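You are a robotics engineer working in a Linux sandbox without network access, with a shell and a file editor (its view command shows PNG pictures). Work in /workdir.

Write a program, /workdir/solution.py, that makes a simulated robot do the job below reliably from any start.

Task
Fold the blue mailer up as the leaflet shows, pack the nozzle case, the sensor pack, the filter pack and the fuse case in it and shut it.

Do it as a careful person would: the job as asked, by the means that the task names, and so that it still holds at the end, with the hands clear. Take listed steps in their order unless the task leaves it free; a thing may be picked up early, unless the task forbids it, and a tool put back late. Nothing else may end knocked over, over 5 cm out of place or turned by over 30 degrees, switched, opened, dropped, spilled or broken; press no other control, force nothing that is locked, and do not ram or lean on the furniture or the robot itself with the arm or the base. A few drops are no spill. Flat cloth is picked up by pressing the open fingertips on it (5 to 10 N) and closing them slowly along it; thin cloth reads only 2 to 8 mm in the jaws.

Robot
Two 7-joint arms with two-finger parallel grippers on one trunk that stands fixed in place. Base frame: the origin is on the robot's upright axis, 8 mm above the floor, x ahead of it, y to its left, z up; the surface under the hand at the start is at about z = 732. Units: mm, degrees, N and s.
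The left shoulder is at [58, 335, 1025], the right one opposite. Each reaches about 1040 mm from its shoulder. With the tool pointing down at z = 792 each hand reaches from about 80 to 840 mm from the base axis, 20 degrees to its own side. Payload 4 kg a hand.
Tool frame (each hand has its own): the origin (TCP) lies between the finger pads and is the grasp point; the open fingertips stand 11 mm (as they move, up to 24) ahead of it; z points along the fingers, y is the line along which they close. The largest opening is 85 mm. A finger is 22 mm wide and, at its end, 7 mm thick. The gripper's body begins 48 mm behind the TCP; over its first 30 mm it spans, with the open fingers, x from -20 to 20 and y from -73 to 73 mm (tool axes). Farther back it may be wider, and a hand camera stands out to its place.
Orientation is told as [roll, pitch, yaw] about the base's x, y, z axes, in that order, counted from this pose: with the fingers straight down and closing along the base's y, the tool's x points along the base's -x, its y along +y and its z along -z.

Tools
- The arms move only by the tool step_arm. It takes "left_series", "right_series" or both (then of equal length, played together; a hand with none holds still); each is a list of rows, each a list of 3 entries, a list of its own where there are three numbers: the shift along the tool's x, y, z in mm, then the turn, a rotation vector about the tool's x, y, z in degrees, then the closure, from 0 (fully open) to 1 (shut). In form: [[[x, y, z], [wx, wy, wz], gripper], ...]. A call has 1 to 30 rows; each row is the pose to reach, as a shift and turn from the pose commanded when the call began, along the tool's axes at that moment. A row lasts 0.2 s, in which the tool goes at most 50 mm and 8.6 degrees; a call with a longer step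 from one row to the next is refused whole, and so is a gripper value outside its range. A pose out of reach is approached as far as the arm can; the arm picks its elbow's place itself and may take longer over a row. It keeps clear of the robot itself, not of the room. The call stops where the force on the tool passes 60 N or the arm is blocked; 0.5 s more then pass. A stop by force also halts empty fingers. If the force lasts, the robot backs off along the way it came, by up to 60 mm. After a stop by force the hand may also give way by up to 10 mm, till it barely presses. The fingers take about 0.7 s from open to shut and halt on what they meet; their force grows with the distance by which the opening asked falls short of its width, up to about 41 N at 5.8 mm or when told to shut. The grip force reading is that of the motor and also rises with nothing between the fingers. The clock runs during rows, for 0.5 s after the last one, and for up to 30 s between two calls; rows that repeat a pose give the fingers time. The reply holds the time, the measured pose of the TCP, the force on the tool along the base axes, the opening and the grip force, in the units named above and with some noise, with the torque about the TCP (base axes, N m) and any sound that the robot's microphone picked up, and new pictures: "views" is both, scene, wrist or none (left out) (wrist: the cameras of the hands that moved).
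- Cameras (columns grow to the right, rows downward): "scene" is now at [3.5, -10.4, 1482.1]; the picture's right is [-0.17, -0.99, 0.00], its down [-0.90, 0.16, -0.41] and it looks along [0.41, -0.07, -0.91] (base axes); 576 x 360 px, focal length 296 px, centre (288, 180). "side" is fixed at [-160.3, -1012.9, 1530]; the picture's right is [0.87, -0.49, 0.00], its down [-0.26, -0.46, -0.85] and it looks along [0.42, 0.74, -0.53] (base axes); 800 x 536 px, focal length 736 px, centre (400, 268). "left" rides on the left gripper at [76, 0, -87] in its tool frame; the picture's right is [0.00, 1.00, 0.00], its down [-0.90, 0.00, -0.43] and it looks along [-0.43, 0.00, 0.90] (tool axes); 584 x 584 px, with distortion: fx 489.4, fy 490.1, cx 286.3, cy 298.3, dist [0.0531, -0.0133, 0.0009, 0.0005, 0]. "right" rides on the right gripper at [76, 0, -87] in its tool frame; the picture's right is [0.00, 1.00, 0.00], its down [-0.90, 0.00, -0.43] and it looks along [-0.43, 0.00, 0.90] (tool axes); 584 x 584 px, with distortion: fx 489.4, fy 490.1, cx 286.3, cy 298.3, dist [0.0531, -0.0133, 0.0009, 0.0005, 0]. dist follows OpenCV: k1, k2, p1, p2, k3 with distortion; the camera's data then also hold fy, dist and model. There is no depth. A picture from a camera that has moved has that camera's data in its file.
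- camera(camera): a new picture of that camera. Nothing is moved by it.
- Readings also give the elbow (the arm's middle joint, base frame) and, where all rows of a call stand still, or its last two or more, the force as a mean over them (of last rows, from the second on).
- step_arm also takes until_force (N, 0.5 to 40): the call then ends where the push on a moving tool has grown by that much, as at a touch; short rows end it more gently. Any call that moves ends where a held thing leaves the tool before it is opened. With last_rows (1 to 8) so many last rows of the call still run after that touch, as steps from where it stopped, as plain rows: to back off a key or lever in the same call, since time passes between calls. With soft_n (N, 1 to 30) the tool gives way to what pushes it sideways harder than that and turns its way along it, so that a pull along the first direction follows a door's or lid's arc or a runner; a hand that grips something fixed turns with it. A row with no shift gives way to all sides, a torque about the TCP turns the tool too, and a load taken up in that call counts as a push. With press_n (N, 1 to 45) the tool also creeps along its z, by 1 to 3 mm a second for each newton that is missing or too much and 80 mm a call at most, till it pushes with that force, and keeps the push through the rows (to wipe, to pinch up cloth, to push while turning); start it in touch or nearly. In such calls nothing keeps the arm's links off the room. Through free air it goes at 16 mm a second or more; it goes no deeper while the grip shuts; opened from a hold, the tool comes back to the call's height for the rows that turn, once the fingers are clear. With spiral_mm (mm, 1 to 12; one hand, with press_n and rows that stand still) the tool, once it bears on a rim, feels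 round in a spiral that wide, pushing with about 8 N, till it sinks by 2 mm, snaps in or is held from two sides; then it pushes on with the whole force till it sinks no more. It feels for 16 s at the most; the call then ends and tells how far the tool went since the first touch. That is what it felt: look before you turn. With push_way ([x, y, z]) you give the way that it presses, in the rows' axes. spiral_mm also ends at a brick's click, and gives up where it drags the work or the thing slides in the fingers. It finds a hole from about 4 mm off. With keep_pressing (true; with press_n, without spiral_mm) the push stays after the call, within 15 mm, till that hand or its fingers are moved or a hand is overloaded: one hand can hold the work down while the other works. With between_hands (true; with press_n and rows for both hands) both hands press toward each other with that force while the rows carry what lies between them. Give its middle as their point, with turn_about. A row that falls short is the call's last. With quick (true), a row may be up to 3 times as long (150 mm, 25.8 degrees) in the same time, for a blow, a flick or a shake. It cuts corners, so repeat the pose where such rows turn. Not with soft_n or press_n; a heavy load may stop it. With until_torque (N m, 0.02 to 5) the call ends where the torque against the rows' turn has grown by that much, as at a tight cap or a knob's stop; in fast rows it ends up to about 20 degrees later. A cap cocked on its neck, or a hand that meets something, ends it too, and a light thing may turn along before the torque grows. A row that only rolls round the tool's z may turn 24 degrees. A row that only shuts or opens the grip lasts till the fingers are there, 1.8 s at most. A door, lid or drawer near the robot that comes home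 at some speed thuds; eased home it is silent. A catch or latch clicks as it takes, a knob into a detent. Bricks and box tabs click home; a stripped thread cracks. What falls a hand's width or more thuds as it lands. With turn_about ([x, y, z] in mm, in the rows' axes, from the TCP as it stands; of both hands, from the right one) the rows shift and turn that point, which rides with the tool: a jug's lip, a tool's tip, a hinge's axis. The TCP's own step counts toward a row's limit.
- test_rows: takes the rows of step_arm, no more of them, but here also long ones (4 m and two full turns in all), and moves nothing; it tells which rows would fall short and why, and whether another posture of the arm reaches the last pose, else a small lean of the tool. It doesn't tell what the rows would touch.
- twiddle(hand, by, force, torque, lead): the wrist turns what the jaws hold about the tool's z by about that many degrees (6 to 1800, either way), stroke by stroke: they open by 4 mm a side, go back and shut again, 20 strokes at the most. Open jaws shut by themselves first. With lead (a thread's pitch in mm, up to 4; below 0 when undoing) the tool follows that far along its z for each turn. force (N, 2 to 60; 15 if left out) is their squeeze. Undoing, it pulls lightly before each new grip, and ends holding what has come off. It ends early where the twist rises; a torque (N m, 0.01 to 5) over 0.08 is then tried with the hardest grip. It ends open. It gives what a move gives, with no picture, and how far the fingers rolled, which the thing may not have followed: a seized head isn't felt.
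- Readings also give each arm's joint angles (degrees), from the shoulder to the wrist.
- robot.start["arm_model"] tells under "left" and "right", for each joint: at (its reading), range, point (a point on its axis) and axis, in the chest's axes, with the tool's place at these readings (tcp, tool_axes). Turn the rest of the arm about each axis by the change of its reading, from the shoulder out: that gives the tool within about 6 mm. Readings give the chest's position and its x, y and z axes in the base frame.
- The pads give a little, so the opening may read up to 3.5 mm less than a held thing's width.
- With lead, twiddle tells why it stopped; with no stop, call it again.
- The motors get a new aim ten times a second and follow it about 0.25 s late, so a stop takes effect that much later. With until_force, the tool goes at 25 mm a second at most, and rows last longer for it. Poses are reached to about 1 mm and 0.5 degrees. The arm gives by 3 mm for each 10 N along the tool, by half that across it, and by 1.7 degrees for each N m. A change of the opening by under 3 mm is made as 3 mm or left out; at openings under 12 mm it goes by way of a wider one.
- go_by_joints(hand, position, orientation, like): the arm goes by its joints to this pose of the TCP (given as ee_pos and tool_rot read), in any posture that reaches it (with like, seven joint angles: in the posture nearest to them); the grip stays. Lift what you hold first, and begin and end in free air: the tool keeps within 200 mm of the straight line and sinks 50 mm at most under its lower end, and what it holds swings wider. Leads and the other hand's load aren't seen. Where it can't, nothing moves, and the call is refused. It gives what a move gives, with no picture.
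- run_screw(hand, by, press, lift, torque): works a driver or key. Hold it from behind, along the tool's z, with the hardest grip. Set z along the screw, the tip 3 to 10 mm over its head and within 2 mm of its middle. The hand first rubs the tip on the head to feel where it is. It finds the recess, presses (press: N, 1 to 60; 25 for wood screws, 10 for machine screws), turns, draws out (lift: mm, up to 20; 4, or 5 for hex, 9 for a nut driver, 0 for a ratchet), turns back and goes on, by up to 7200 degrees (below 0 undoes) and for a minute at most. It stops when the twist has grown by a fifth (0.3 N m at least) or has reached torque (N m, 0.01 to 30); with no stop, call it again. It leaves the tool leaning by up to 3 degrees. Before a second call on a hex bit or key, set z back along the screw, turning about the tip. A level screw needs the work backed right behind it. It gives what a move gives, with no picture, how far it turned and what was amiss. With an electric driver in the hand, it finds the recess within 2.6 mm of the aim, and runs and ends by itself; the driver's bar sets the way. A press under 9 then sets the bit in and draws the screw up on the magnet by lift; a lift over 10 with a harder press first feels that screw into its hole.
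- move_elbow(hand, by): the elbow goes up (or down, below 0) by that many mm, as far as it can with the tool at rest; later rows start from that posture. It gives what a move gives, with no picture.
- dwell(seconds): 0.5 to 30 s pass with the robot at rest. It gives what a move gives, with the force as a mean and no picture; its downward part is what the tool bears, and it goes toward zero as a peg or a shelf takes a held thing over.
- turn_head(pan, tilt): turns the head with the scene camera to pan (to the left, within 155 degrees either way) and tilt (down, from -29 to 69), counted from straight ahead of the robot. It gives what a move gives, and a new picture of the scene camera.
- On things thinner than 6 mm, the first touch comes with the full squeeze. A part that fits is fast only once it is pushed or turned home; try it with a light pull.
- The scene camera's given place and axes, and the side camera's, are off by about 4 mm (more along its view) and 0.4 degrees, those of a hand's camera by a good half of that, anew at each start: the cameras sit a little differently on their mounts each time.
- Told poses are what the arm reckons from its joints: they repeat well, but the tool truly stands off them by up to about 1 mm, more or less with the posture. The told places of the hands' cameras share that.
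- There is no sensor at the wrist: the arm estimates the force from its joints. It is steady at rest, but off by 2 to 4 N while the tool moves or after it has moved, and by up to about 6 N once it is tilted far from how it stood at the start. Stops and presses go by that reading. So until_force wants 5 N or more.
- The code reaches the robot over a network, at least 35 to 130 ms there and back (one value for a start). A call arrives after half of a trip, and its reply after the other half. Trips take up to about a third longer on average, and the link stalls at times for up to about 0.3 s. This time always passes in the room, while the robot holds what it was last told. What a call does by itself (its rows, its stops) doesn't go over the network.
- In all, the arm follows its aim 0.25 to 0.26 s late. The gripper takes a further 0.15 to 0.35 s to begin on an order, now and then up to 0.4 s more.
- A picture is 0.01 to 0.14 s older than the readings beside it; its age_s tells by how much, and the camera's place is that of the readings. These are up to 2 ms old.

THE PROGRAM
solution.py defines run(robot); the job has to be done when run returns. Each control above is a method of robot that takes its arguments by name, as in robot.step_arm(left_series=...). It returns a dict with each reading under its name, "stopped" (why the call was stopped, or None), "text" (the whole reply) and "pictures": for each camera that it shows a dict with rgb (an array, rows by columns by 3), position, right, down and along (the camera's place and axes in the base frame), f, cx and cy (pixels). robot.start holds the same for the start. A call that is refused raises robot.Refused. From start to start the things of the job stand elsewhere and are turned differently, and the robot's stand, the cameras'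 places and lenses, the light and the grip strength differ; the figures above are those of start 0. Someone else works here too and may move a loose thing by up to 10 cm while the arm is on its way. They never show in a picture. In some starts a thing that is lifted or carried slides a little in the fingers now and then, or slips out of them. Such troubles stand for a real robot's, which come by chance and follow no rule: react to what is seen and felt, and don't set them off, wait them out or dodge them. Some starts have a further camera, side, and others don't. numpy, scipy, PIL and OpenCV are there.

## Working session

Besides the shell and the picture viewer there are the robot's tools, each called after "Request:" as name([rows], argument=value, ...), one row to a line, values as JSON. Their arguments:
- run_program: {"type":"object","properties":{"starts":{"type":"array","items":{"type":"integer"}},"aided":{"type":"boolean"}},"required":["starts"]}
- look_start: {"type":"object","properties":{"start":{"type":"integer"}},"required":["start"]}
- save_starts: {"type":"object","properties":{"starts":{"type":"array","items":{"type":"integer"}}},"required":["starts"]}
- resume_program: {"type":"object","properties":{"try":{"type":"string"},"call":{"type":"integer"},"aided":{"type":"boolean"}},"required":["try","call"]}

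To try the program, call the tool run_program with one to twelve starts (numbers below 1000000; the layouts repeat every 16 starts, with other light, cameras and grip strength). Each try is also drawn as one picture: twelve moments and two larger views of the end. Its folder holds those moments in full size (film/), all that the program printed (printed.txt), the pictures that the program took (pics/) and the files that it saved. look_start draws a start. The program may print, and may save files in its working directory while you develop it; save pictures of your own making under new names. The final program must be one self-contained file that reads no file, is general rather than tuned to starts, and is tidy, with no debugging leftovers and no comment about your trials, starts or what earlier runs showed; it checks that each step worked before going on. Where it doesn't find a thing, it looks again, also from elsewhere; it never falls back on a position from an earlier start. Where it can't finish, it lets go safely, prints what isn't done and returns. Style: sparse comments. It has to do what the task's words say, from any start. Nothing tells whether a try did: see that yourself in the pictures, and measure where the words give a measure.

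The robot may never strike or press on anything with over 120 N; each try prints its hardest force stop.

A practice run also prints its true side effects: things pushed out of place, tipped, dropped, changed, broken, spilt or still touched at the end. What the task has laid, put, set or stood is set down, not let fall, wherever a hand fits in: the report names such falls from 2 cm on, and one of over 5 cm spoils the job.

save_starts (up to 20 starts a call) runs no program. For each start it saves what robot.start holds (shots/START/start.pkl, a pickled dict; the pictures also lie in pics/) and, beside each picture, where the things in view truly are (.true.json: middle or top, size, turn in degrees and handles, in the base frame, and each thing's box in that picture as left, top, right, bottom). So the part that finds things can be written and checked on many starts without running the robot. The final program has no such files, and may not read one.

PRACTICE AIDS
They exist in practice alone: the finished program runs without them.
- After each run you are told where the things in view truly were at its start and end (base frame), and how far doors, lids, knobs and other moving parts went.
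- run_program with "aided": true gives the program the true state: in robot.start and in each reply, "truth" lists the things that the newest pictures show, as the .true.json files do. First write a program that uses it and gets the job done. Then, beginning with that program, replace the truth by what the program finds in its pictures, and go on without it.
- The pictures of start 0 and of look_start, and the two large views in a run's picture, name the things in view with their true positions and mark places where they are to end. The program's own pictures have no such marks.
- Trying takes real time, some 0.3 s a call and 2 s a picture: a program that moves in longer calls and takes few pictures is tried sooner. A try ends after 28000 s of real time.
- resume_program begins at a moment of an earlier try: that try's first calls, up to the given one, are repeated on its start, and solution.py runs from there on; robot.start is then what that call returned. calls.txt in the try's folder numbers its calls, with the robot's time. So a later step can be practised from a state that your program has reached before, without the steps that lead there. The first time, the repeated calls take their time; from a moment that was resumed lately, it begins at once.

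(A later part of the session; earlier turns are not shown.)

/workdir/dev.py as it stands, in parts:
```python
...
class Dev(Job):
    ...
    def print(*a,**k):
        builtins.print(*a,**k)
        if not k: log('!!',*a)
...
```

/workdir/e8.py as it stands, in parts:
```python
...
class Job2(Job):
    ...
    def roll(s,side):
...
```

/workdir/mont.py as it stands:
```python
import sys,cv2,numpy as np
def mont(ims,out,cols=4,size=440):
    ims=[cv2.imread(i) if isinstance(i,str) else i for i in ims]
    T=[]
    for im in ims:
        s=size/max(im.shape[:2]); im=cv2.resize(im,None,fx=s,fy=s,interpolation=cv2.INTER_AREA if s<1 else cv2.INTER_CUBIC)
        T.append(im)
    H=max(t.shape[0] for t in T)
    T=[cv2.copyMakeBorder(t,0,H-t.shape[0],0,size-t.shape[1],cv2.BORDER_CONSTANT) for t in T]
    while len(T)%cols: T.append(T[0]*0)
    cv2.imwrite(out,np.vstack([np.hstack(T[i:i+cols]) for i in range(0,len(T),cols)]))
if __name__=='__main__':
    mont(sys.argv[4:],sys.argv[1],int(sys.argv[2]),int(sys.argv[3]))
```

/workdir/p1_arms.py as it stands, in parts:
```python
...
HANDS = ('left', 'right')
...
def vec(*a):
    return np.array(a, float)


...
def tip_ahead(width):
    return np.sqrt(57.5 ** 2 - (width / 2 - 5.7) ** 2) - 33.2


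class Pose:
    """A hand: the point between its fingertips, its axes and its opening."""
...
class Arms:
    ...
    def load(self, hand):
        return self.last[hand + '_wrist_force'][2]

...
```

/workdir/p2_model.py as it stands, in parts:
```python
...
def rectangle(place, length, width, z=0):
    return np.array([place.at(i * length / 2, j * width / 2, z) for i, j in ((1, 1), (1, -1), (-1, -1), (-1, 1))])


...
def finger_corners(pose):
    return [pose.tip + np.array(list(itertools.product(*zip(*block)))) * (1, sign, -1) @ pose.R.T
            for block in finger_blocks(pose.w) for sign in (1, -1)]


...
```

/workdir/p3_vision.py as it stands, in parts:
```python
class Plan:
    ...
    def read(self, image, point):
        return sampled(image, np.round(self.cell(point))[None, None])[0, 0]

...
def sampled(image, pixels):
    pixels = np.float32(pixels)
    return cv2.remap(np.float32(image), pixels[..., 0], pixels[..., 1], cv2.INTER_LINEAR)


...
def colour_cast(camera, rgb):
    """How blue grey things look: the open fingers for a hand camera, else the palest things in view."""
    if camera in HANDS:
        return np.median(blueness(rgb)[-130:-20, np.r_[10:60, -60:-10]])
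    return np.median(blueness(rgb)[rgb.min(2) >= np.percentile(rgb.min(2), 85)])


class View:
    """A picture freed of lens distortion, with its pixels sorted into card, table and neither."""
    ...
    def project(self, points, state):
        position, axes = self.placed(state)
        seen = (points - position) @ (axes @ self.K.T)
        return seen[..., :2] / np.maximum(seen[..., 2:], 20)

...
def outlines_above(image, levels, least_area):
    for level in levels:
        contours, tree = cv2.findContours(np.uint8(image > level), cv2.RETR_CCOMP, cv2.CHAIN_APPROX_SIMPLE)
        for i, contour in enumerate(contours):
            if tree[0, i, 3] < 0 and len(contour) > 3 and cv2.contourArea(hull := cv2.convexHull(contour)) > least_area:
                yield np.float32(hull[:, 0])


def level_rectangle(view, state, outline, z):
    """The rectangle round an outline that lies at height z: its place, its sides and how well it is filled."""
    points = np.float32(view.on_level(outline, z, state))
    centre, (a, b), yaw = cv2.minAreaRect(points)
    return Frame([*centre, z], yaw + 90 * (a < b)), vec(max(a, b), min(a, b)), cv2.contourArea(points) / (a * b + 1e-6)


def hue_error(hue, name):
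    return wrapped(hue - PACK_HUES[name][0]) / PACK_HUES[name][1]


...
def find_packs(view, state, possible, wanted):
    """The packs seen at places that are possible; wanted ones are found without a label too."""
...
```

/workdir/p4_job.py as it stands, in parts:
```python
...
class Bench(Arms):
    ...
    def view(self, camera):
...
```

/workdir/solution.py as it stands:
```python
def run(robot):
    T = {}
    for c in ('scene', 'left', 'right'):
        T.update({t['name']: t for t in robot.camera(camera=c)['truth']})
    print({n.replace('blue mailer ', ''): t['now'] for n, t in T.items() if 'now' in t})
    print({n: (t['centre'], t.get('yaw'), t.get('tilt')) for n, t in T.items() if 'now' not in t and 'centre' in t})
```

View /tmp/m.png

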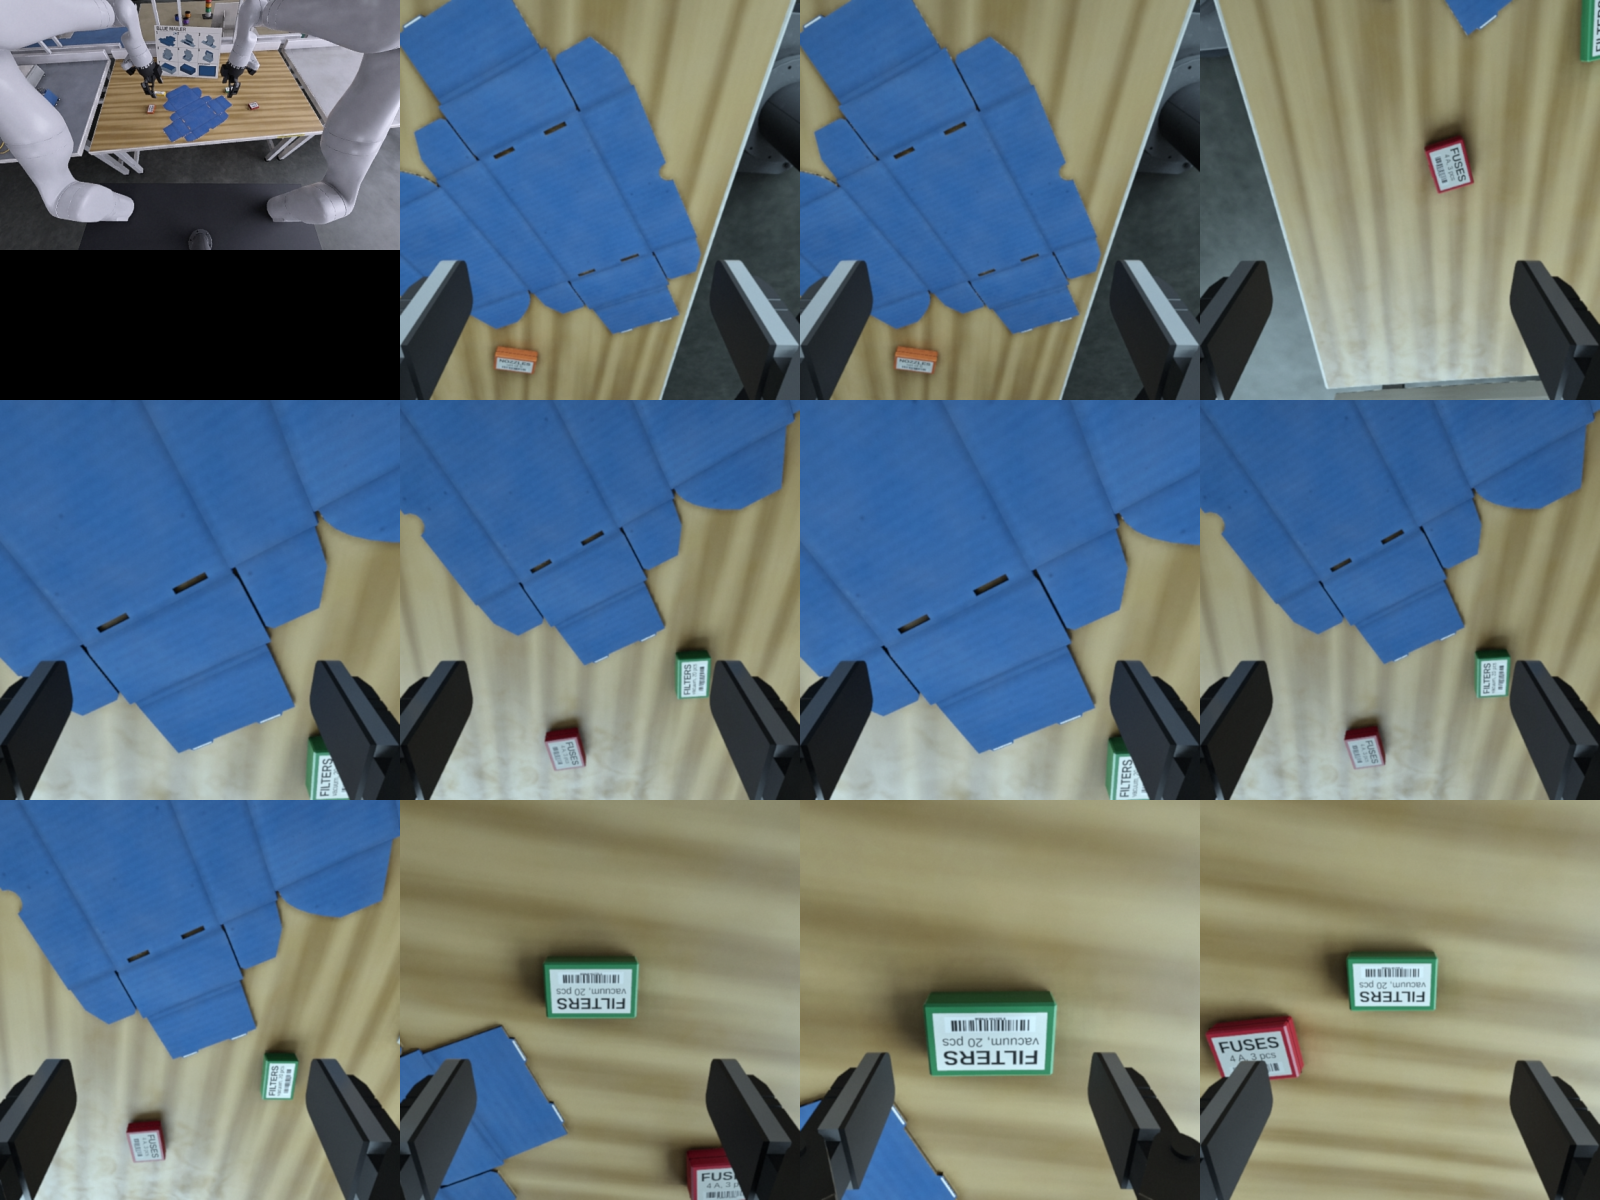

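```bash
cd /workdir && cat > off.py <<'EOF'
exec(open('tv.py').read())
def pic(run,f):
    p=json.load(open('runs/%s/pics/%s.json'%(run,f))); p['rgb']=cv2.imread('runs/%s/pics/%s.png'%(run,f))[:,:,::-1]; return p
def hand_pose(p,w=85):
    A=np.array([p['right'],p['down'],p['along']]).T; R=A@np.array([[0,1,0],[-.903,0,-.43],[-.43,0,.903]]); tcp=p['position']-R@vec(76,0,-87)
    return Pose(tcp+tip_ahead(w)*R[:,2],R,w)
def casts_of(run):
    fs=sorted(f[:-4] for f in os.listdir('runs/%s/pics'%run) if f.endswith('png') and not f.startswith(('000','005')))
    return {c:colour_cast(c,pic(run,[f for f in fs if f.endswith(c)][0])['rgb']) for c in ('scene','left','right')}
def view_of(run,f,casts,w=85):
    p=pic(run,f); c=f.split('_')[1]
    return View(c,p,casts[c],fingers=finger_corners(hand_pose(p,w)) if c in HANDS else ())
EOF
cat > /tmp/t.py <<'EOF'
exec(open('off.py').read())
run='081_start105'; C=casts_of(run)
for f in '006_scene 035_scene 059_right 065_scene 081_scene 086_right 088_right 091_scene 115_scene 123_right 125_right 152_scene 282_scene 284_right 286_right 288_right'.split():
    v=view_of(run,f,C); r=find_packs(v,{'z':731},lambda p:True,['filter pack'])
    o=''
    if v.camera in HANDS:
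        aim=hand_pose(pic(run,f)); pads=np.array([aim.tip + aim.R @ (0, sign * (aim.w / 2 + 3), -behind) - v.position for sign in (1, -1) for behind in (10, 30)])
        o=str(aim.tip.round())
        if 'filter pack' in r:
            ray=r['filter pack'].origin+16*Z-v.position; o+=' pad dist %.1f'%(np.linalg.norm(np.cross(pads, ray), axis=1).min()/np.linalg.norm(ray))
    print(f,{n[:3]:(p.origin[:2].round().tolist(),round(p.yaw),p.size[2]) for n,p in r.items()},o)
EOF
python3 /tmp/t.py; cd runs/081_start105/pics; python3 - <<'EOF'
import cv2,sys
sys.path.insert(0,'/workdir')
from mont import mont
mont([cv2.imread(f+'.png')[60:220,170:410] for f in ('006_scene','035_scene','065_scene','081_scene')],'/tmp/m.png',2,760)
EOF
```

```text
006_scene {'noz': ([596.0, 293.0], 179, np.float64(16.0)), 'fus': ([622.0, -324.0], 110, np.float64(16.0)), 'sen': ([722.0, 262.0], 84, np.float64(17.0))} 
035_scene {'fus': ([622.0, -323.0], 108, np.float64(16.0)), 'noz': ([595.0, 294.0], 179, np.float64(16.0)), 'sen': ([722.0, 261.0], 83, np.float64(17.0))} 
059_right {'fus': ([618.0, -327.0], 108, np.float64(16.0))} [ 560. -280. 1001.]
065_scene {'fus': ([621.0, -324.0], 108, np.float64(16.0)), 'noz': ([595.0, 294.0], 179, np.float64(16.0)), 'sen': ([722.0, 262.0], 83, np.float64(17.0)), 'fil': ([623.0, -45.0], 8, np.float64(16.0))} 
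081_scene {'fus': ([622.0, -323.0], 109, np.float64(16.0)), 'noz': ([595.0, 294.0], 179, np.float64(16.0)), 'sen': ([696.0, 339.0], 73, np.float64(17.0))} 
086_right {} [622. -46. 837.]
088_right {'fil': ([752.0, -193.0], 103, np.float64(16.0))} [622. -45. 960.] pad dist 13.5
091_scene {'fus': ([621.0, -323.0], 108, np.float64(16.0)), 'noz': ([595.0, 294.0], 179, np.float64(16.0)), 'sen': ([695.0, 340.0], 70, np.float64(17.0)), 'fil': ([623.0, -44.0], 7, np.float64(16.0))} 
115_scene {'fus': ([622.0, -323.0], 109, np.float64(16.0)), 'noz': ([595.0, 294.0], 179, np.float64(16.0))} 
123_right {} [622. -45. 837.]
125_right {'fil': ([752.0, -193.0], 103, np.float64(16.0))} [622. -45. 961.] pad dist 13.8
152_scene {'noz': ([595.0, 294.0], 179, np.float64(16.0)), 'fus': ([622.0, -323.0], 108, np.float64(16.0))} 
282_scene {'fus': ([622.0, -323.0], 108, np.float64(16.0)), 'noz': ([595.0, 294.0], 179, np.float64(16.0)), 'fil': ([623.0, -47.0], 13, np.float64(16.0))} 
284_right {} [621. -48. 777.]
286_right {'fil': ([752.0, -193.0], 103, np.float64(16.0))} [622. -48. 961.] pad dist 17.7
288_right {'fil': ([754.0, -188.0], 102, np.float64(16.0))} [ 755. -191.  836.] pad dist 56.1
```

View /tmp/m.png

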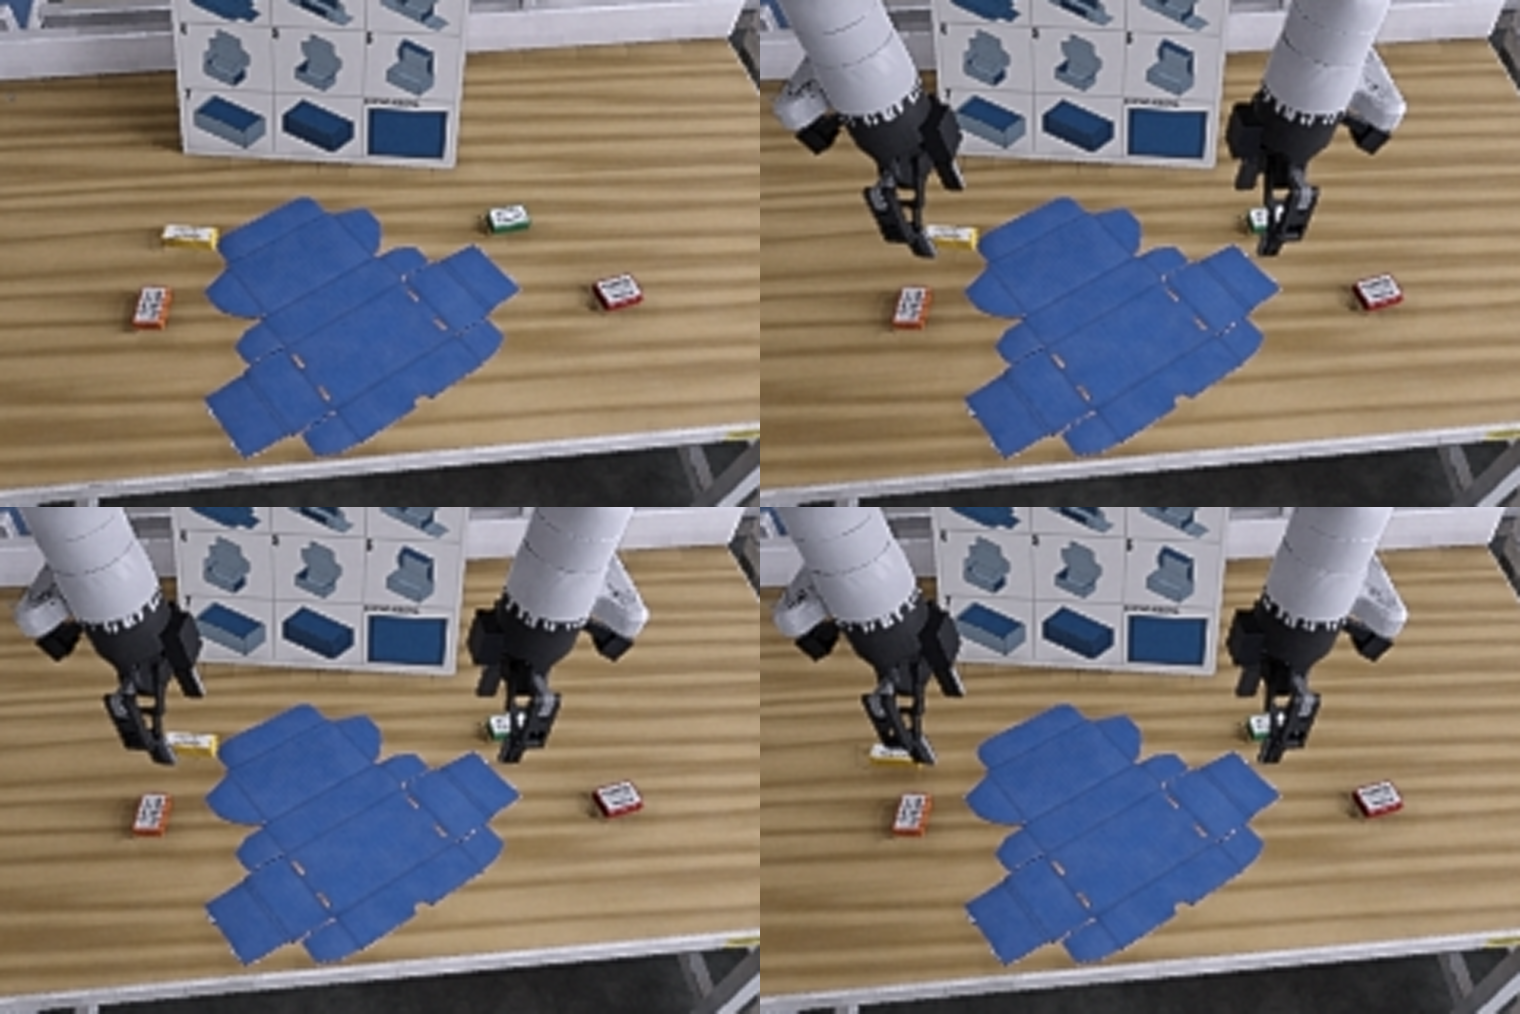

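```bash
cd /workdir && cat > ev_scene.py <<'EOF'
exec(open('off.py').read())
import sys
def truth(start):
    T={}
    for f in glob.glob('shots/%d/pics/*.true.json'%(start%16)):
        j=json.load(open(f))
        for t in (j if isinstance(j,list) else j['things']):
            if t['name'] in PACKS: T[t['name']]=t
    return T
def cands(view,state,floor,near):
    zoom, slack = 3, 3.5
    pale = cv2.resize(cv2.morphologyEx(view.rgb.min(2), cv2.MORPH_CLOSE, np.ones((3, 3))), None, fx=zoom, fy=zoom)
    for outline in outlines_above(pale, np.geomspace(30, 240, 25), 150):
        place, sides, fill = level_rectangle(view, state, (outline + 0.5) / zoom - 0.5, floor + 16)
        if np.linalg.norm(place.origin[:2]-near[1][:2])>15 or sides[0]>100: continue
        name=near[0]; length,width,height=PACKS[name]
        label = np.linspace(place.origin, rectangle(place, *sides - 4), 12)
        white = np.percentile(sampled(view.rgb, view.project(label, state)), 70, axis=(0, 1)) + 1
        corners = rectangle(place, length - 3, width - 3, height - 15 - slack)
        rim = sampled(view.rgb, view.project(np.linspace(corners, np.roll(corners, 1, 0), 12), state)).reshape(-1, 3) / white
        colour = np.median(rim[np.argsort(rim.min(1))[:14]], axis=0)
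        hue, strength, _ = cv2.cvtColor(np.float32(colour)[None, None], cv2.COLOR_RGB2HSV)[0, 0]
        print('      sides',(sides+LABEL_MARGIN-(length,width)).round(1),'fill %.2f hue %.0f s %.2f'%(fill,hue,strength),white.round())
n=m=0
for d in sorted(glob.glob('runs/07[34]_*')+glob.glob('runs/081_*')+[x for a in sys.argv[1:] for x in glob.glob('runs/%s_*'%a)]):
    run=d[5:]; start=int(run.split('start')[1]); T=truth(start); C=casts_of(run)
    v=view_of(run,'006_scene',C); z=T['filter pack']['centre'][2]-8.4 if 'filter pack' in T else 738
    r=find_packs(v,{'z':z},lambda p:abs(p[1])<520 and 200<p[0]<800,[])
    for name,t in T.items():
        n+=1
        if name not in r or np.linalg.norm(r[name].origin[:2]-t['centre'][:2])>22:
            m+=1; print(run,name,t['centre'],r[name].origin.round() if name in r else None); cands(v,{'z':z},z+1.4,(name,np.array(t['centre'])))
print(m,'of',n)
EOF
python3 ev_scene.py
```

```text
081_start104 filter pack [330.0, -300.0, 751.0] None
      sides [2.8 5.5] fill 0.95 hue 133 s 0.19 [183. 183. 181.]
      sides [1.8 2. ] fill 0.96 hue 128 s 0.18 [187. 188. 185.]
      sides [0.4 0.1] fill 0.96 hue 131 s 0.19 [187. 187. 185.]
      sides [-1.5 -1.3] fill 0.96 hue 133 s 0.19 [189. 190. 185.]
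      sides [-1.6 -3.6] fill 0.79 hue 125 s 0.17 [187. 188. 185.]
081_start105 filter pack [754.0, -191.0, 739.0] None
      sides [6.3 6.9] fill 0.90 hue 105 s 0.19 [199. 203. 208.]
      sides [4.4 5.4] fill 0.91 hue 91 s 0.17 [199. 204. 208.]
      sides [2.  3.5] fill 0.92 hue 88 s 0.13 [204. 206. 210.]
      sides [0.8 2.4] fill 0.89 hue 90 s 0.11 [205. 209. 211.]
      sides [-0.4  0.6] fill 0.90 hue 92 s 0.09 [206. 208. 209.]
      sides [-1.9 -1.9] fill 0.89 hue 110 s 0.11 [209. 212. 214.]
      sides [-3.3 -4.9] fill 0.93 hue 65 s 0.09 [210. 213. 216.]
081_start107 filter pack [373.0, -278.0, 740.0] [ 486. -100.  733.]
      sides [20.3  8. ] fill 0.85 hue 31 s 0.26 [204. 202. 198.]
      sides [4.5 6.1] fill 0.93 hue 107 s 0.10 [208. 209. 204.]
      sides [3.1 3.8] fill 0.93 hue 107 s 0.11 [212. 210. 205.]
      sides [0.9 1.7] fill 0.95 hue 103 s 0.15 [210. 208. 205.]
      sides [-0.3 -0.4] fill 0.95 hue 103 s 0.16 [211. 209. 206.]
      sides [-2.9 -2.3] fill 0.96 hue 103 s 0.16 [213. 210. 208.]
      sides [-4.8 -4.9] fill 0.91 hue 66 s 0.22 [211. 209. 206.]
081_start97 filter pack [285.0, -460.0, 749.0] None
      sides [3.1 4.1] fill 0.94 hue 118 s 0.11 [167. 177. 171.]
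      sides [1.2 2.3] fill 0.95 hue 143 s 0.20 [166. 175. 171.]
      sides [0.2 0.5] fill 0.97 hue 137 s 0.17 [167. 179. 172.]
      sides [-0.7 -0.7] fill 0.96 hue 138 s 0.20 [170. 180. 175.]
      sides [-2. -3.] fill 0.98 hue 128 s 0.17 [168. 176. 173.]
081_start99 filter pack [439.0, -247.0, 744.0] [524.  76. 737.]
      sides [7.8 6.2] fill 0.92 hue 98 s 0.13 [229. 209. 202.]
      sides [4.2 4. ] fill 0.94 hue 116 s 0.10 [230. 213. 206.]
      sides [2.2 2. ] fill 0.94 hue 106 s 0.12 [230. 213. 208.]
      sides [0.3 0. ] fill 0.95 hue 98 s 0.14 [234. 215. 210.]
      sides [-1.7 -1.4] fill 0.95 hue 95 s 0.15 [232. 215. 212.]
      sides [-3.4 -2.8] fill 0.93 hue 101 s 0.17 [234. 217. 213.]
5 of 128
```

```bash
cd /workdir && for d in runs/074_start1 runs/074_start4 runs/074_start9; do grep -A40 "CHECKPOINT 2 " $d/log.txt | grep "press\|pry\|wait\|feel" | cut -c1-200| head -9; echo; done; cat > ev_lab.py <<'EOF'
exec(open('off.py').read())
import sys
from multiprocessing import Pool
src=open('p3_vision.py').read()
def lab(view, state, floor):
    zoom, slack = (1, 1) if view.camera in HANDS else (3, 3.5)
    pale = cv2.resize(cv2.morphologyEx(view.rgb.min(2), cv2.MORPH_CLOSE, np.ones((3, 3))), None, fx=zoom, fy=zoom)
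    for outline in outlines_above(pale, np.geomspace(30, 240, 25), 150):
        place, sides, fill = level_rectangle(view, state, (outline + 0.5) / zoom - 0.5, floor + 16)
        if not (35 < sides[0] < 85 and 12 < sides[1] < 55): continue
        label = np.linspace(place.origin, rectangle(place, *sides - 4), 12)
        white = np.percentile(sampled(view.rgb, view.project(label, state)), 70, axis=(0, 1)) + 1
        tint=np.median(sampled(view.tint, view.project(label, state)))
        for name, (length, width, height) in PACKS.items():
            corners = rectangle(place, length - 3, width - 3, height - 15 - slack)
            rim = sampled(view.rgb, view.project(np.linspace(corners, np.roll(corners, 1, 0), 12), state))
            rim = rim.reshape(-1, 3) / white
            colour = np.median(rim[np.argsort(rim.min(1))[:14]], axis=0)
            hue, strength, _ = cv2.cvtColor(np.float32(colour)[None, None], cv2.COLOR_RGB2HSV)[0, 0]
            errors = np.r_[(sides + LABEL_MARGIN - (length, width)) / 1.5, (1 - fill) / 0.05] / slack
            doubt = errors @ errors + hue_error(hue, name) ** 2
            if doubt < 16 and strength > 0.05:
                yield dict(doubt=doubt,name=name,p=place.origin[:2],hue=hue,s=strength,tint=tint,white=white,dark=colour.min(),px=view.project(place.origin,state),fill=fill)
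def job(a):
    run,z=a; C=casts_of(run); out=[]
    for f in sorted(f[:-4] for f in os.listdir('runs/%s/pics'%run) if f.endswith('png') and not f.startswith(('000','005'))):
        v=view_of(run,f,C); out.append((run,f,list(lab(v,{'z':z},z+1.4))))
    return out
Zs={96:733,97:743,98:739,99:738,100:735,101:734,102:749,103:740,104:745,105:732,106:741,107:733}
if __name__=='__main__':
    with Pool() as P: R=P.map(job,[('081_start%d'%s,z-1.4) for s,z in Zs.items()])
    pickle.dump(sum(R,[]),open('/tmp/lab.pkl','wb'))
EOF
nproc; time python3 ev_lab.py
```

```text
110 t145 press:2 |r -0.4,-8.8,11.2 w85.0 F-1,2,1 M0,-1 y0 front=85 Lfe=-10 Rfe=-10
111 t146 press:6 |r 0.0,-9.2,6.2 w85.0 F-7,-3,35 M0,-1 y0 front=85 Lfe=-10 Rfe=-10
115 t148 pry:6 |l -0.8,291.8,69.9 w0.0 F2,1,0 M0,-0 y0 front=85 Lfe=-10 Rfe=-10
116 t149 feel:2 |l -0.1,292.0,5.7 w0.0 F0,0,1 M0,-0 y0 front=85 Lfe=-10 Rfe=-10
117 t150 feel:4 |l -0.4,291.8,-0.0 w0.0 F-1,1,8 M0,-0 y0 front=85 Lfe=-10 Rfe=-10
118 t156 pry:10 |l -0.6,254.4,102.9 w0.0 F0,7,2 M0,-0 y0 back=10 front=85 Lfe=-10 lid=24 Rfe=-10 flap=6
119 t158 pry:11 |l -0.4,294.8,2.9 w0.0 F1,0,0 M0,-0 y0 front=85 Lfe=-10 lid=5 Rfe=-10 flap=1
123 t175 wait |l -0.4,21.0,22.6 w0.0 F-2,12,18 |r 0.5,-8.7,6.2 w85.0 F-6,-4,34 M0,-0 y0 back=156 front=85 Lbe=-60 lid=-67 Rbe=-60 flap=1
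142 t206 press:2 |r 25.2,-5.4,11.3 w0.0 F-1,1,-0 M1,-0 y-0 back=78 front=85 Lfe=-10 lid=-33 Rbe=-27 Rfe=-10

151 t212 press:2 |l -0.1,-8.9,11.5 w85.0 F-1,1,0 M-0,-0 y-0 front=84 Lfe=-9 Rfe=-9
152 t213 press:6 |l 0.2,-8.6,6.2 w85.0 F7,-4,34 M-0,-0 y-0 front=84 Lfe=-9 Rfe=-9
153 t214 press:6 |l 0.1,-8.6,6.2 w85.0 F7,-5,38 M-0,-0 y-0 front=84 Lfe=-9 Rfe=-9
157 t216 pry:6 |r 0.0,290.8,70.2 w0.0 F1,2,1 M-1,-0 y-0 front=84 Lfe=-9 Rfe=-9
158 t217 feel:2 |r 0.3,291.3,6.2 w0.0 F2,-0,1 M-1,-0 y-0 front=84 Lfe=-9 Rfe=-9
159 t218 feel:4 |r -0.8,291.5,0.1 w0.0 F4,0,10 M-1,-0 y-0 front=84 Lfe=-9 Rfe=-9
160 t224 pry:10 |r -0.8,255.2,102.9 w0.0 F2,7,4 M-1,-0 y-0 back=11 front=84 Lfe=-9 lid=22 Rfe=-9 flap=6
161 t226 pry:11 |r -0.4,294.7,3.8 w0.0 F2,0,2 M-1,-0 y-0 front=84 Lfe=-9 lid=4 Rfe=-9 flap=1
165 t243 wait |l -0.6,-8.7,6.3 w85.0 F7,-5,37 |r 0.2,21.7,22.8 w0.0 F5,14,20 M-1,-0 y-0 back=155 front=84 Lbe=-59 lid=-66 Rbe=-59 flap=1

117 t166 press:2 |r -1.1,-9.0,11.7 w85.0 F2,0,4 M-0,0 y-0 front=84 Lfe=-7 Rfe=-7
118 t168 press:6 |r -0.8,-9.3,6.2 w85.0 F-3,-5,34 M-0,0 y-0 front=84 Lfe=-7 Rfe=-7
119 t169 press:6 |r -0.6,-9.3,6.2 w85.0 F-4,-6,38 M-0,0 y-0 front=84 Lfe=-7 Rfe=-7
120 t170 press:6 |r -0.5,-9.2,6.1 w85.0 F-5,-7,41 M-0,0 y-0 front=84 Lfe=-7 Rfe=-7
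124 t172 pry:6 |l -0.5,290.7,69.4 w0.0 F-0,0,1 M-0,1 y-0 front=84 Lfe=-7 Rfe=-7
125 t174 feel:2 |l -0.5,291.1,6.0 w0.0 F-0,-0,1 M-0,1 y-0 front=84 Lfe=-7 Rfe=-7
126 t175 feel:4 |l -0.3,291.3,-0.3 w0.0 F-2,1,9 M-0,1 y-0 front=84 Lfe=-7 Rfe=-7
127 t181 pry:10 |l 0.3,256.0,102.5 w0.0 F-1,7,3 M-0,1 y-0 back=10 front=84 Lfe=-7 lid=23 Rfe=-7 flap=6
128 t183 pry:11 |l -0.4,294.8,3.2 w0.0 F-0,1,1 M-0,1 y-0 front=84 Lfe=-7 lid=5 Rfe=-7 flap=1

2
real	3m13.139s
user	5m58.146s
sys	0m6.216s
```

```bash
cd /workdir && cat > probe.py <<'EOF'
def run(robot):
    s = robot.start
    print({k: s[k] for k in s if k.endswith(('ee_pos', 'wrist_force', 'grip_width', 'stopped'))})
    T = {}
    for c in ('scene', 'left', 'right'):
        T.update({t['name']: t for t in robot.camera(camera=c)['truth']})
    print({n.replace('blue mailer ', ''): t['now'] for n, t in T.items() if 'now' in t and abs(t['now']) > 1})
EOF
cp probe.py solution.py; cat > /tmp/t.py <<'EOF'
import pickle,numpy as np,collections
R=pickle.load(open('/tmp/lab.pkl','rb'))
for cam in ('scene','hand'):
    best=[]
    for run,f,L in R:
        if f.endswith('scene')!=(cam=='scene'): continue
        P={}
        for c in sorted(L,key=lambda c:c['doubt']):
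            if c['doubt']<12 and c['s']>.2 and abs(c['p'][1])<520 and 250<c['p'][0]<790 and c['name'] not in P and all(np.linalg.norm(c['p']-o['p'])>20 for o in P.values()): P[c['name']]=c
        best+=[(run,f,c) for c in P.values()]
    t=np.array([c['tint'] for _,_,c in best]); print(cam,len(t),np.histogram(t,np.arange(-1,1.6,.1))[0])
    for run,f,c in sorted(best,key=lambda b:-b[2]['tint'])[:14]: print('  ',run,f,c['name'],c['p'].round(),'tint %.2f d %.1f s %.2f'%(c['tint'],c['doubt'],c['s']),c['white'].round())
EOF
python3 /tmp/t.py
```

```text
scene 2745 [   0    0    0    2    8    0   25   62  223 1786  588    5    2    6
   12   16    5    3    2    0    0    0    0    0    0]
   081_start105 403_scene nozzle case [498. -18.] tint 0.87 d 8.9 s 0.43 [ 47.  74. 131.]
   081_start98 176_scene fuse case [480. -17.] tint 0.80 d 3.4 s 0.50 [35. 62. 85.]
   081_start97 317_scene filter pack [460.  38.] tint 0.78 d 6.8 s 0.21 [37. 65. 90.]
   081_start105 702_scene nozzle case [503.  37.] tint 0.73 d 6.2 s 0.34 [ 65.  91. 147.]
   081_start101 484_scene nozzle case [475.  37.] tint 0.71 d 5.7 s 0.33 [ 48.  72. 101.]
   081_start98 172_scene fuse case [555. -28.] tint 0.69 d 10.4 s 0.47 [ 59.  94. 119.]
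   081_start105 326_scene nozzle case [321. -58.] tint 0.67 d 4.7 s 0.51 [ 73. 104. 163.]
   081_start103 515_scene filter pack [467. -48.] tint 0.65 d 9.6 s 0.43 [ 82. 110. 136.]
   081_start103 515_scene sensor pack [467.  48.] tint 0.65 d 8.2 s 0.35 [ 57.  81. 108.]
   081_start100 488_scene nozzle case [468.  53.] tint 0.65 d 8.3 s 0.35 [ 89. 113. 140.]
   081_start105 282_scene filter pack [623. -47.] tint 0.60 d 11.5 s 0.27 [ 75.  94. 148.]
   081_start105 128_scene filter pack [496.  93.] tint 0.59 d 8.2 s 0.27 [ 86.  98. 155.]
   081_start105 091_scene filter pack [624. -45.] tint 0.59 d 11.9 s 0.35 [ 85.  98. 152.]
   081_start105 065_scene filter pack [624. -45.] tint 0.58 d 11.9 s 0.34 [ 85.  97. 151.]
hand 1171 [  0   0   0   0   1   0   0   0   0 217 840  99  11   0   0   1   0   2
   0   0   0   0   0   0   0]
   081_start100 072_left nozzle case [552. 320.] tint 0.79 d 11.5 s 0.67 [ 68. 101. 137.]
   081_start96 092_left nozzle case [525. 141.] tint 0.72 d 9.2 s 0.73 [ 61.  97. 125.]
   081_start102 015_left nozzle case [519.  56.] tint 0.54 d 9.6 s 0.73 [ 65.  83. 109.]
   081_start102 490_right sensor pack [434. -56.] tint 0.29 d 5.4 s 0.78 [48. 56. 66.]
   081_start102 444_right sensor pack [434. -55.] tint 0.28 d 2.7 s 0.63 [59. 68. 79.]
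   081_start102 415_left sensor pack [441. -55.] tint 0.25 d 0.2 s 0.85 [64. 65. 80.]
   081_start102 422_right sensor pack [438. -59.] tint 0.23 d 6.0 s 0.72 [48. 56. 63.]
   081_start102 416_right sensor pack [438. -59.] tint 0.23 d 9.5 s 0.77 [54. 61. 69.]
   081_start99 489_right sensor pack [460. -73.] tint 0.22 d 1.5 s 0.74 [56. 62. 70.]
   081_start104 448_left sensor pack [439. -60.] tint 0.22 d 1.2 s 0.82 [44. 48. 52.]
   081_start99 462_right sensor pack [460. -72.] tint 0.21 d 1.3 s 0.73 [54. 59. 66.]
   081_start104 497_right sensor pack [439. -65.] tint 0.21 d 1.8 s 0.77 [42. 48. 59.]
   081_start102 506_left sensor pack [440. -67.] tint 0.21 d 2.9 s 0.43 [58. 59. 69.]
   081_start104 541_right sensor pack [439. -66.] tint 0.20 d 1.2 s 0.76 [46. 52. 63.]
```

Request:
resume_program(try="081_start97", call=105, aided=true)

```text
start 97: the program ran to its end; ended at 136 s after 3 calls; force stops 1, the hardest at 60 N; side effects: spares mailer is still touched; picture: runs/085_start97/film.png
truly, at the start (base frame, mm): blue mailer middle [376.0, -106.0, 743.0], turned -56.0 degrees; nozzle case middle [346.0, 289.0, 749.0], turned -134.0 degrees; blue mailer inside top [380.0, -104.0, 744.0], turned -56.0 degrees; sensor pack middle [596.0, 182.0, 750.0], turned -180.0 degrees; filter pack middle [285.0, -460.0, 749.0], turned 57.0 degrees; fuse case middle [288.0, -335.0, 749.0], turned 86.0 degrees; blue mailer right inner wall middle [483.0, -264.0, 743.0], turned to 0.0 degrees (shut 90.0, open 0.0); blue mailer left back ear middle [379.0, 40.0, 743.0], turned to 0.0 degrees (shut 90.0, open 0.0); blue mailer right wall top middle [465.0, -238.0, 743.0], turned to 0.0 degrees (shut 90.0, open 0.0); blue mailer left outer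 wall middle [305.0, 0.0, 743.0], turned to -0.0 degrees (shut 90.0, open 0.0); blue mailer left wall top middle [288.0, 26.0, 743.0], turned to 0.0 degrees (shut 90.0, open 0.0); blue mailer left lid wing middle [457.0, 78.0, 743.0], turned to 0.0 degrees (shut 90.0, open 0.0); blue mailer left inner wall middle [270.0, 52.0, 743.0], turned to 0.0 degrees (shut 90.0, open 0.0); blue mailer right front ear middle [374.0, -252.0, 743.0], turned to -0.0 degrees (shut 90.0, open 0.0); blue mailer right outer wall middle [447.0, -211.0, 743.0], turned to -0.0 degrees (shut 90.0, open 0.0); blue mailer back wall middle [447.0, -58.0, 743.0], turned to -0.0 degrees (shut 90.0, open 0.0)
truly, at the end (base frame, mm): blue mailer middle [423.0, -55.0, 743.0], turned -8.0 degrees; nozzle case middle [346.0, 289.0, 749.0], turned -134.0 degrees; blue mailer inside top [423.0, -51.0, 744.0], turned -8.0 degrees; sensor pack middle [636.0, 275.0, 750.0], turned 180.0 degrees; filter pack middle [285.0, -460.0, 749.0], turned 57.0 degrees; fuse case middle [288.0, -335.0, 749.0], turned 86.0 degrees; blue mailer tuck flap middle [456.0, 191.0, 743.0], turned to 0.0 degrees (shut 90.0, open 0.0); blue mailer front wall middle [415.0, -114.0, 771.0], turned to 84.0 degrees (shut 90.0, open 0.0); blue mailer back wall middle [434.0, 29.0, 743.0], turned to 0.0 degrees (shut 90.0, open 0.0); blue mailer lid middle [445.0, 112.0, 743.0], turned to -0.0 degrees (shut 90.0, open 0.0); blue mailer right outer wall middle [549.0, -72.0, 743.0], turned to 0.2 degrees (shut 90.0, open 0.0); blue mailer left outer wall middle [297.0, -38.0, 743.0], turned to 0.0 degrees (shut 90.0, open 0.0); blue mailer right front ear middle [533.0, -133.0, 769.0], turned to -8.5 degrees (shut 90.0, open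 0.0); blue mailer left front ear middle [296.0, -102.0, 769.0], turned to -8.5 degrees (shut 90.0, open 0.0); blue mailer right back ear middle [553.0, 12.0, 743.0], turned to 0.1 degrees (shut 90.0, open 0.0); blue mailer left back ear middle [315.0, 44.0, 743.0], turned to 0.0 degrees (shut 90.0, open 0.0)
truly, parts that move: blue mailer right inner wall turns from 90 (shut) to 0 (open) degrees: 0 at the start, 0 to 0 on the way, -0 at the end; blue mailer left back ear turns from 90 (shut) to 0 (open) degrees: 0 at the start, 0 to 0 on the way, 0 at the end; blue mailer right wall top turns from 90 (shut) to 0 (open) degrees: 0 at the start, 0 to 0 on the way, 0 at the end; blue mailer left outer wall turns from 90 (shut) to 0 (open) degrees: -0 at the start, -0 to 0.1 on the way, 0 at the end; blue mailer left wall top turns from 90 (shut) to 0 (open) degrees: 0 at the start, 0 to 0 on the way, -0 at the end; blue mailer left lid wing turns from 90 (shut) to 0 (open) degrees: 0 at the start, 0 to 0.1 on the way, 0 at the end; blue mailer left inner wall turns from 90 (shut) to 0 (open) degrees: 0 at the start, 0 to 0 on the way, -0 at the end; blue mailer right front ear turns from 90 (shut) to 0 (open) degrees: -0 at the start, -22.3 to -0 on the way, -8.5 at the end
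{'stopped': 'stopped in row 3 (right hand): the force on the tool passed its limit at 60 N (the readings are from after the stop); the commanded pose is now the measured one', 'left_ee_pos': [460.5, 227.7, 765.2], 'left_wrist_force': [-0.5, 1.0, 1.7], 'left_grip_width': 0.0, 'right_ee_pos': [421.4, -68.5, 758.4], 'right_wrist_force': [-0.5, 1.4, 5.1], 'right_grip_width': 85.2}
{'front wall': 84.0, 'right front ear': -8.5, 'left front ear': -8.5}
```

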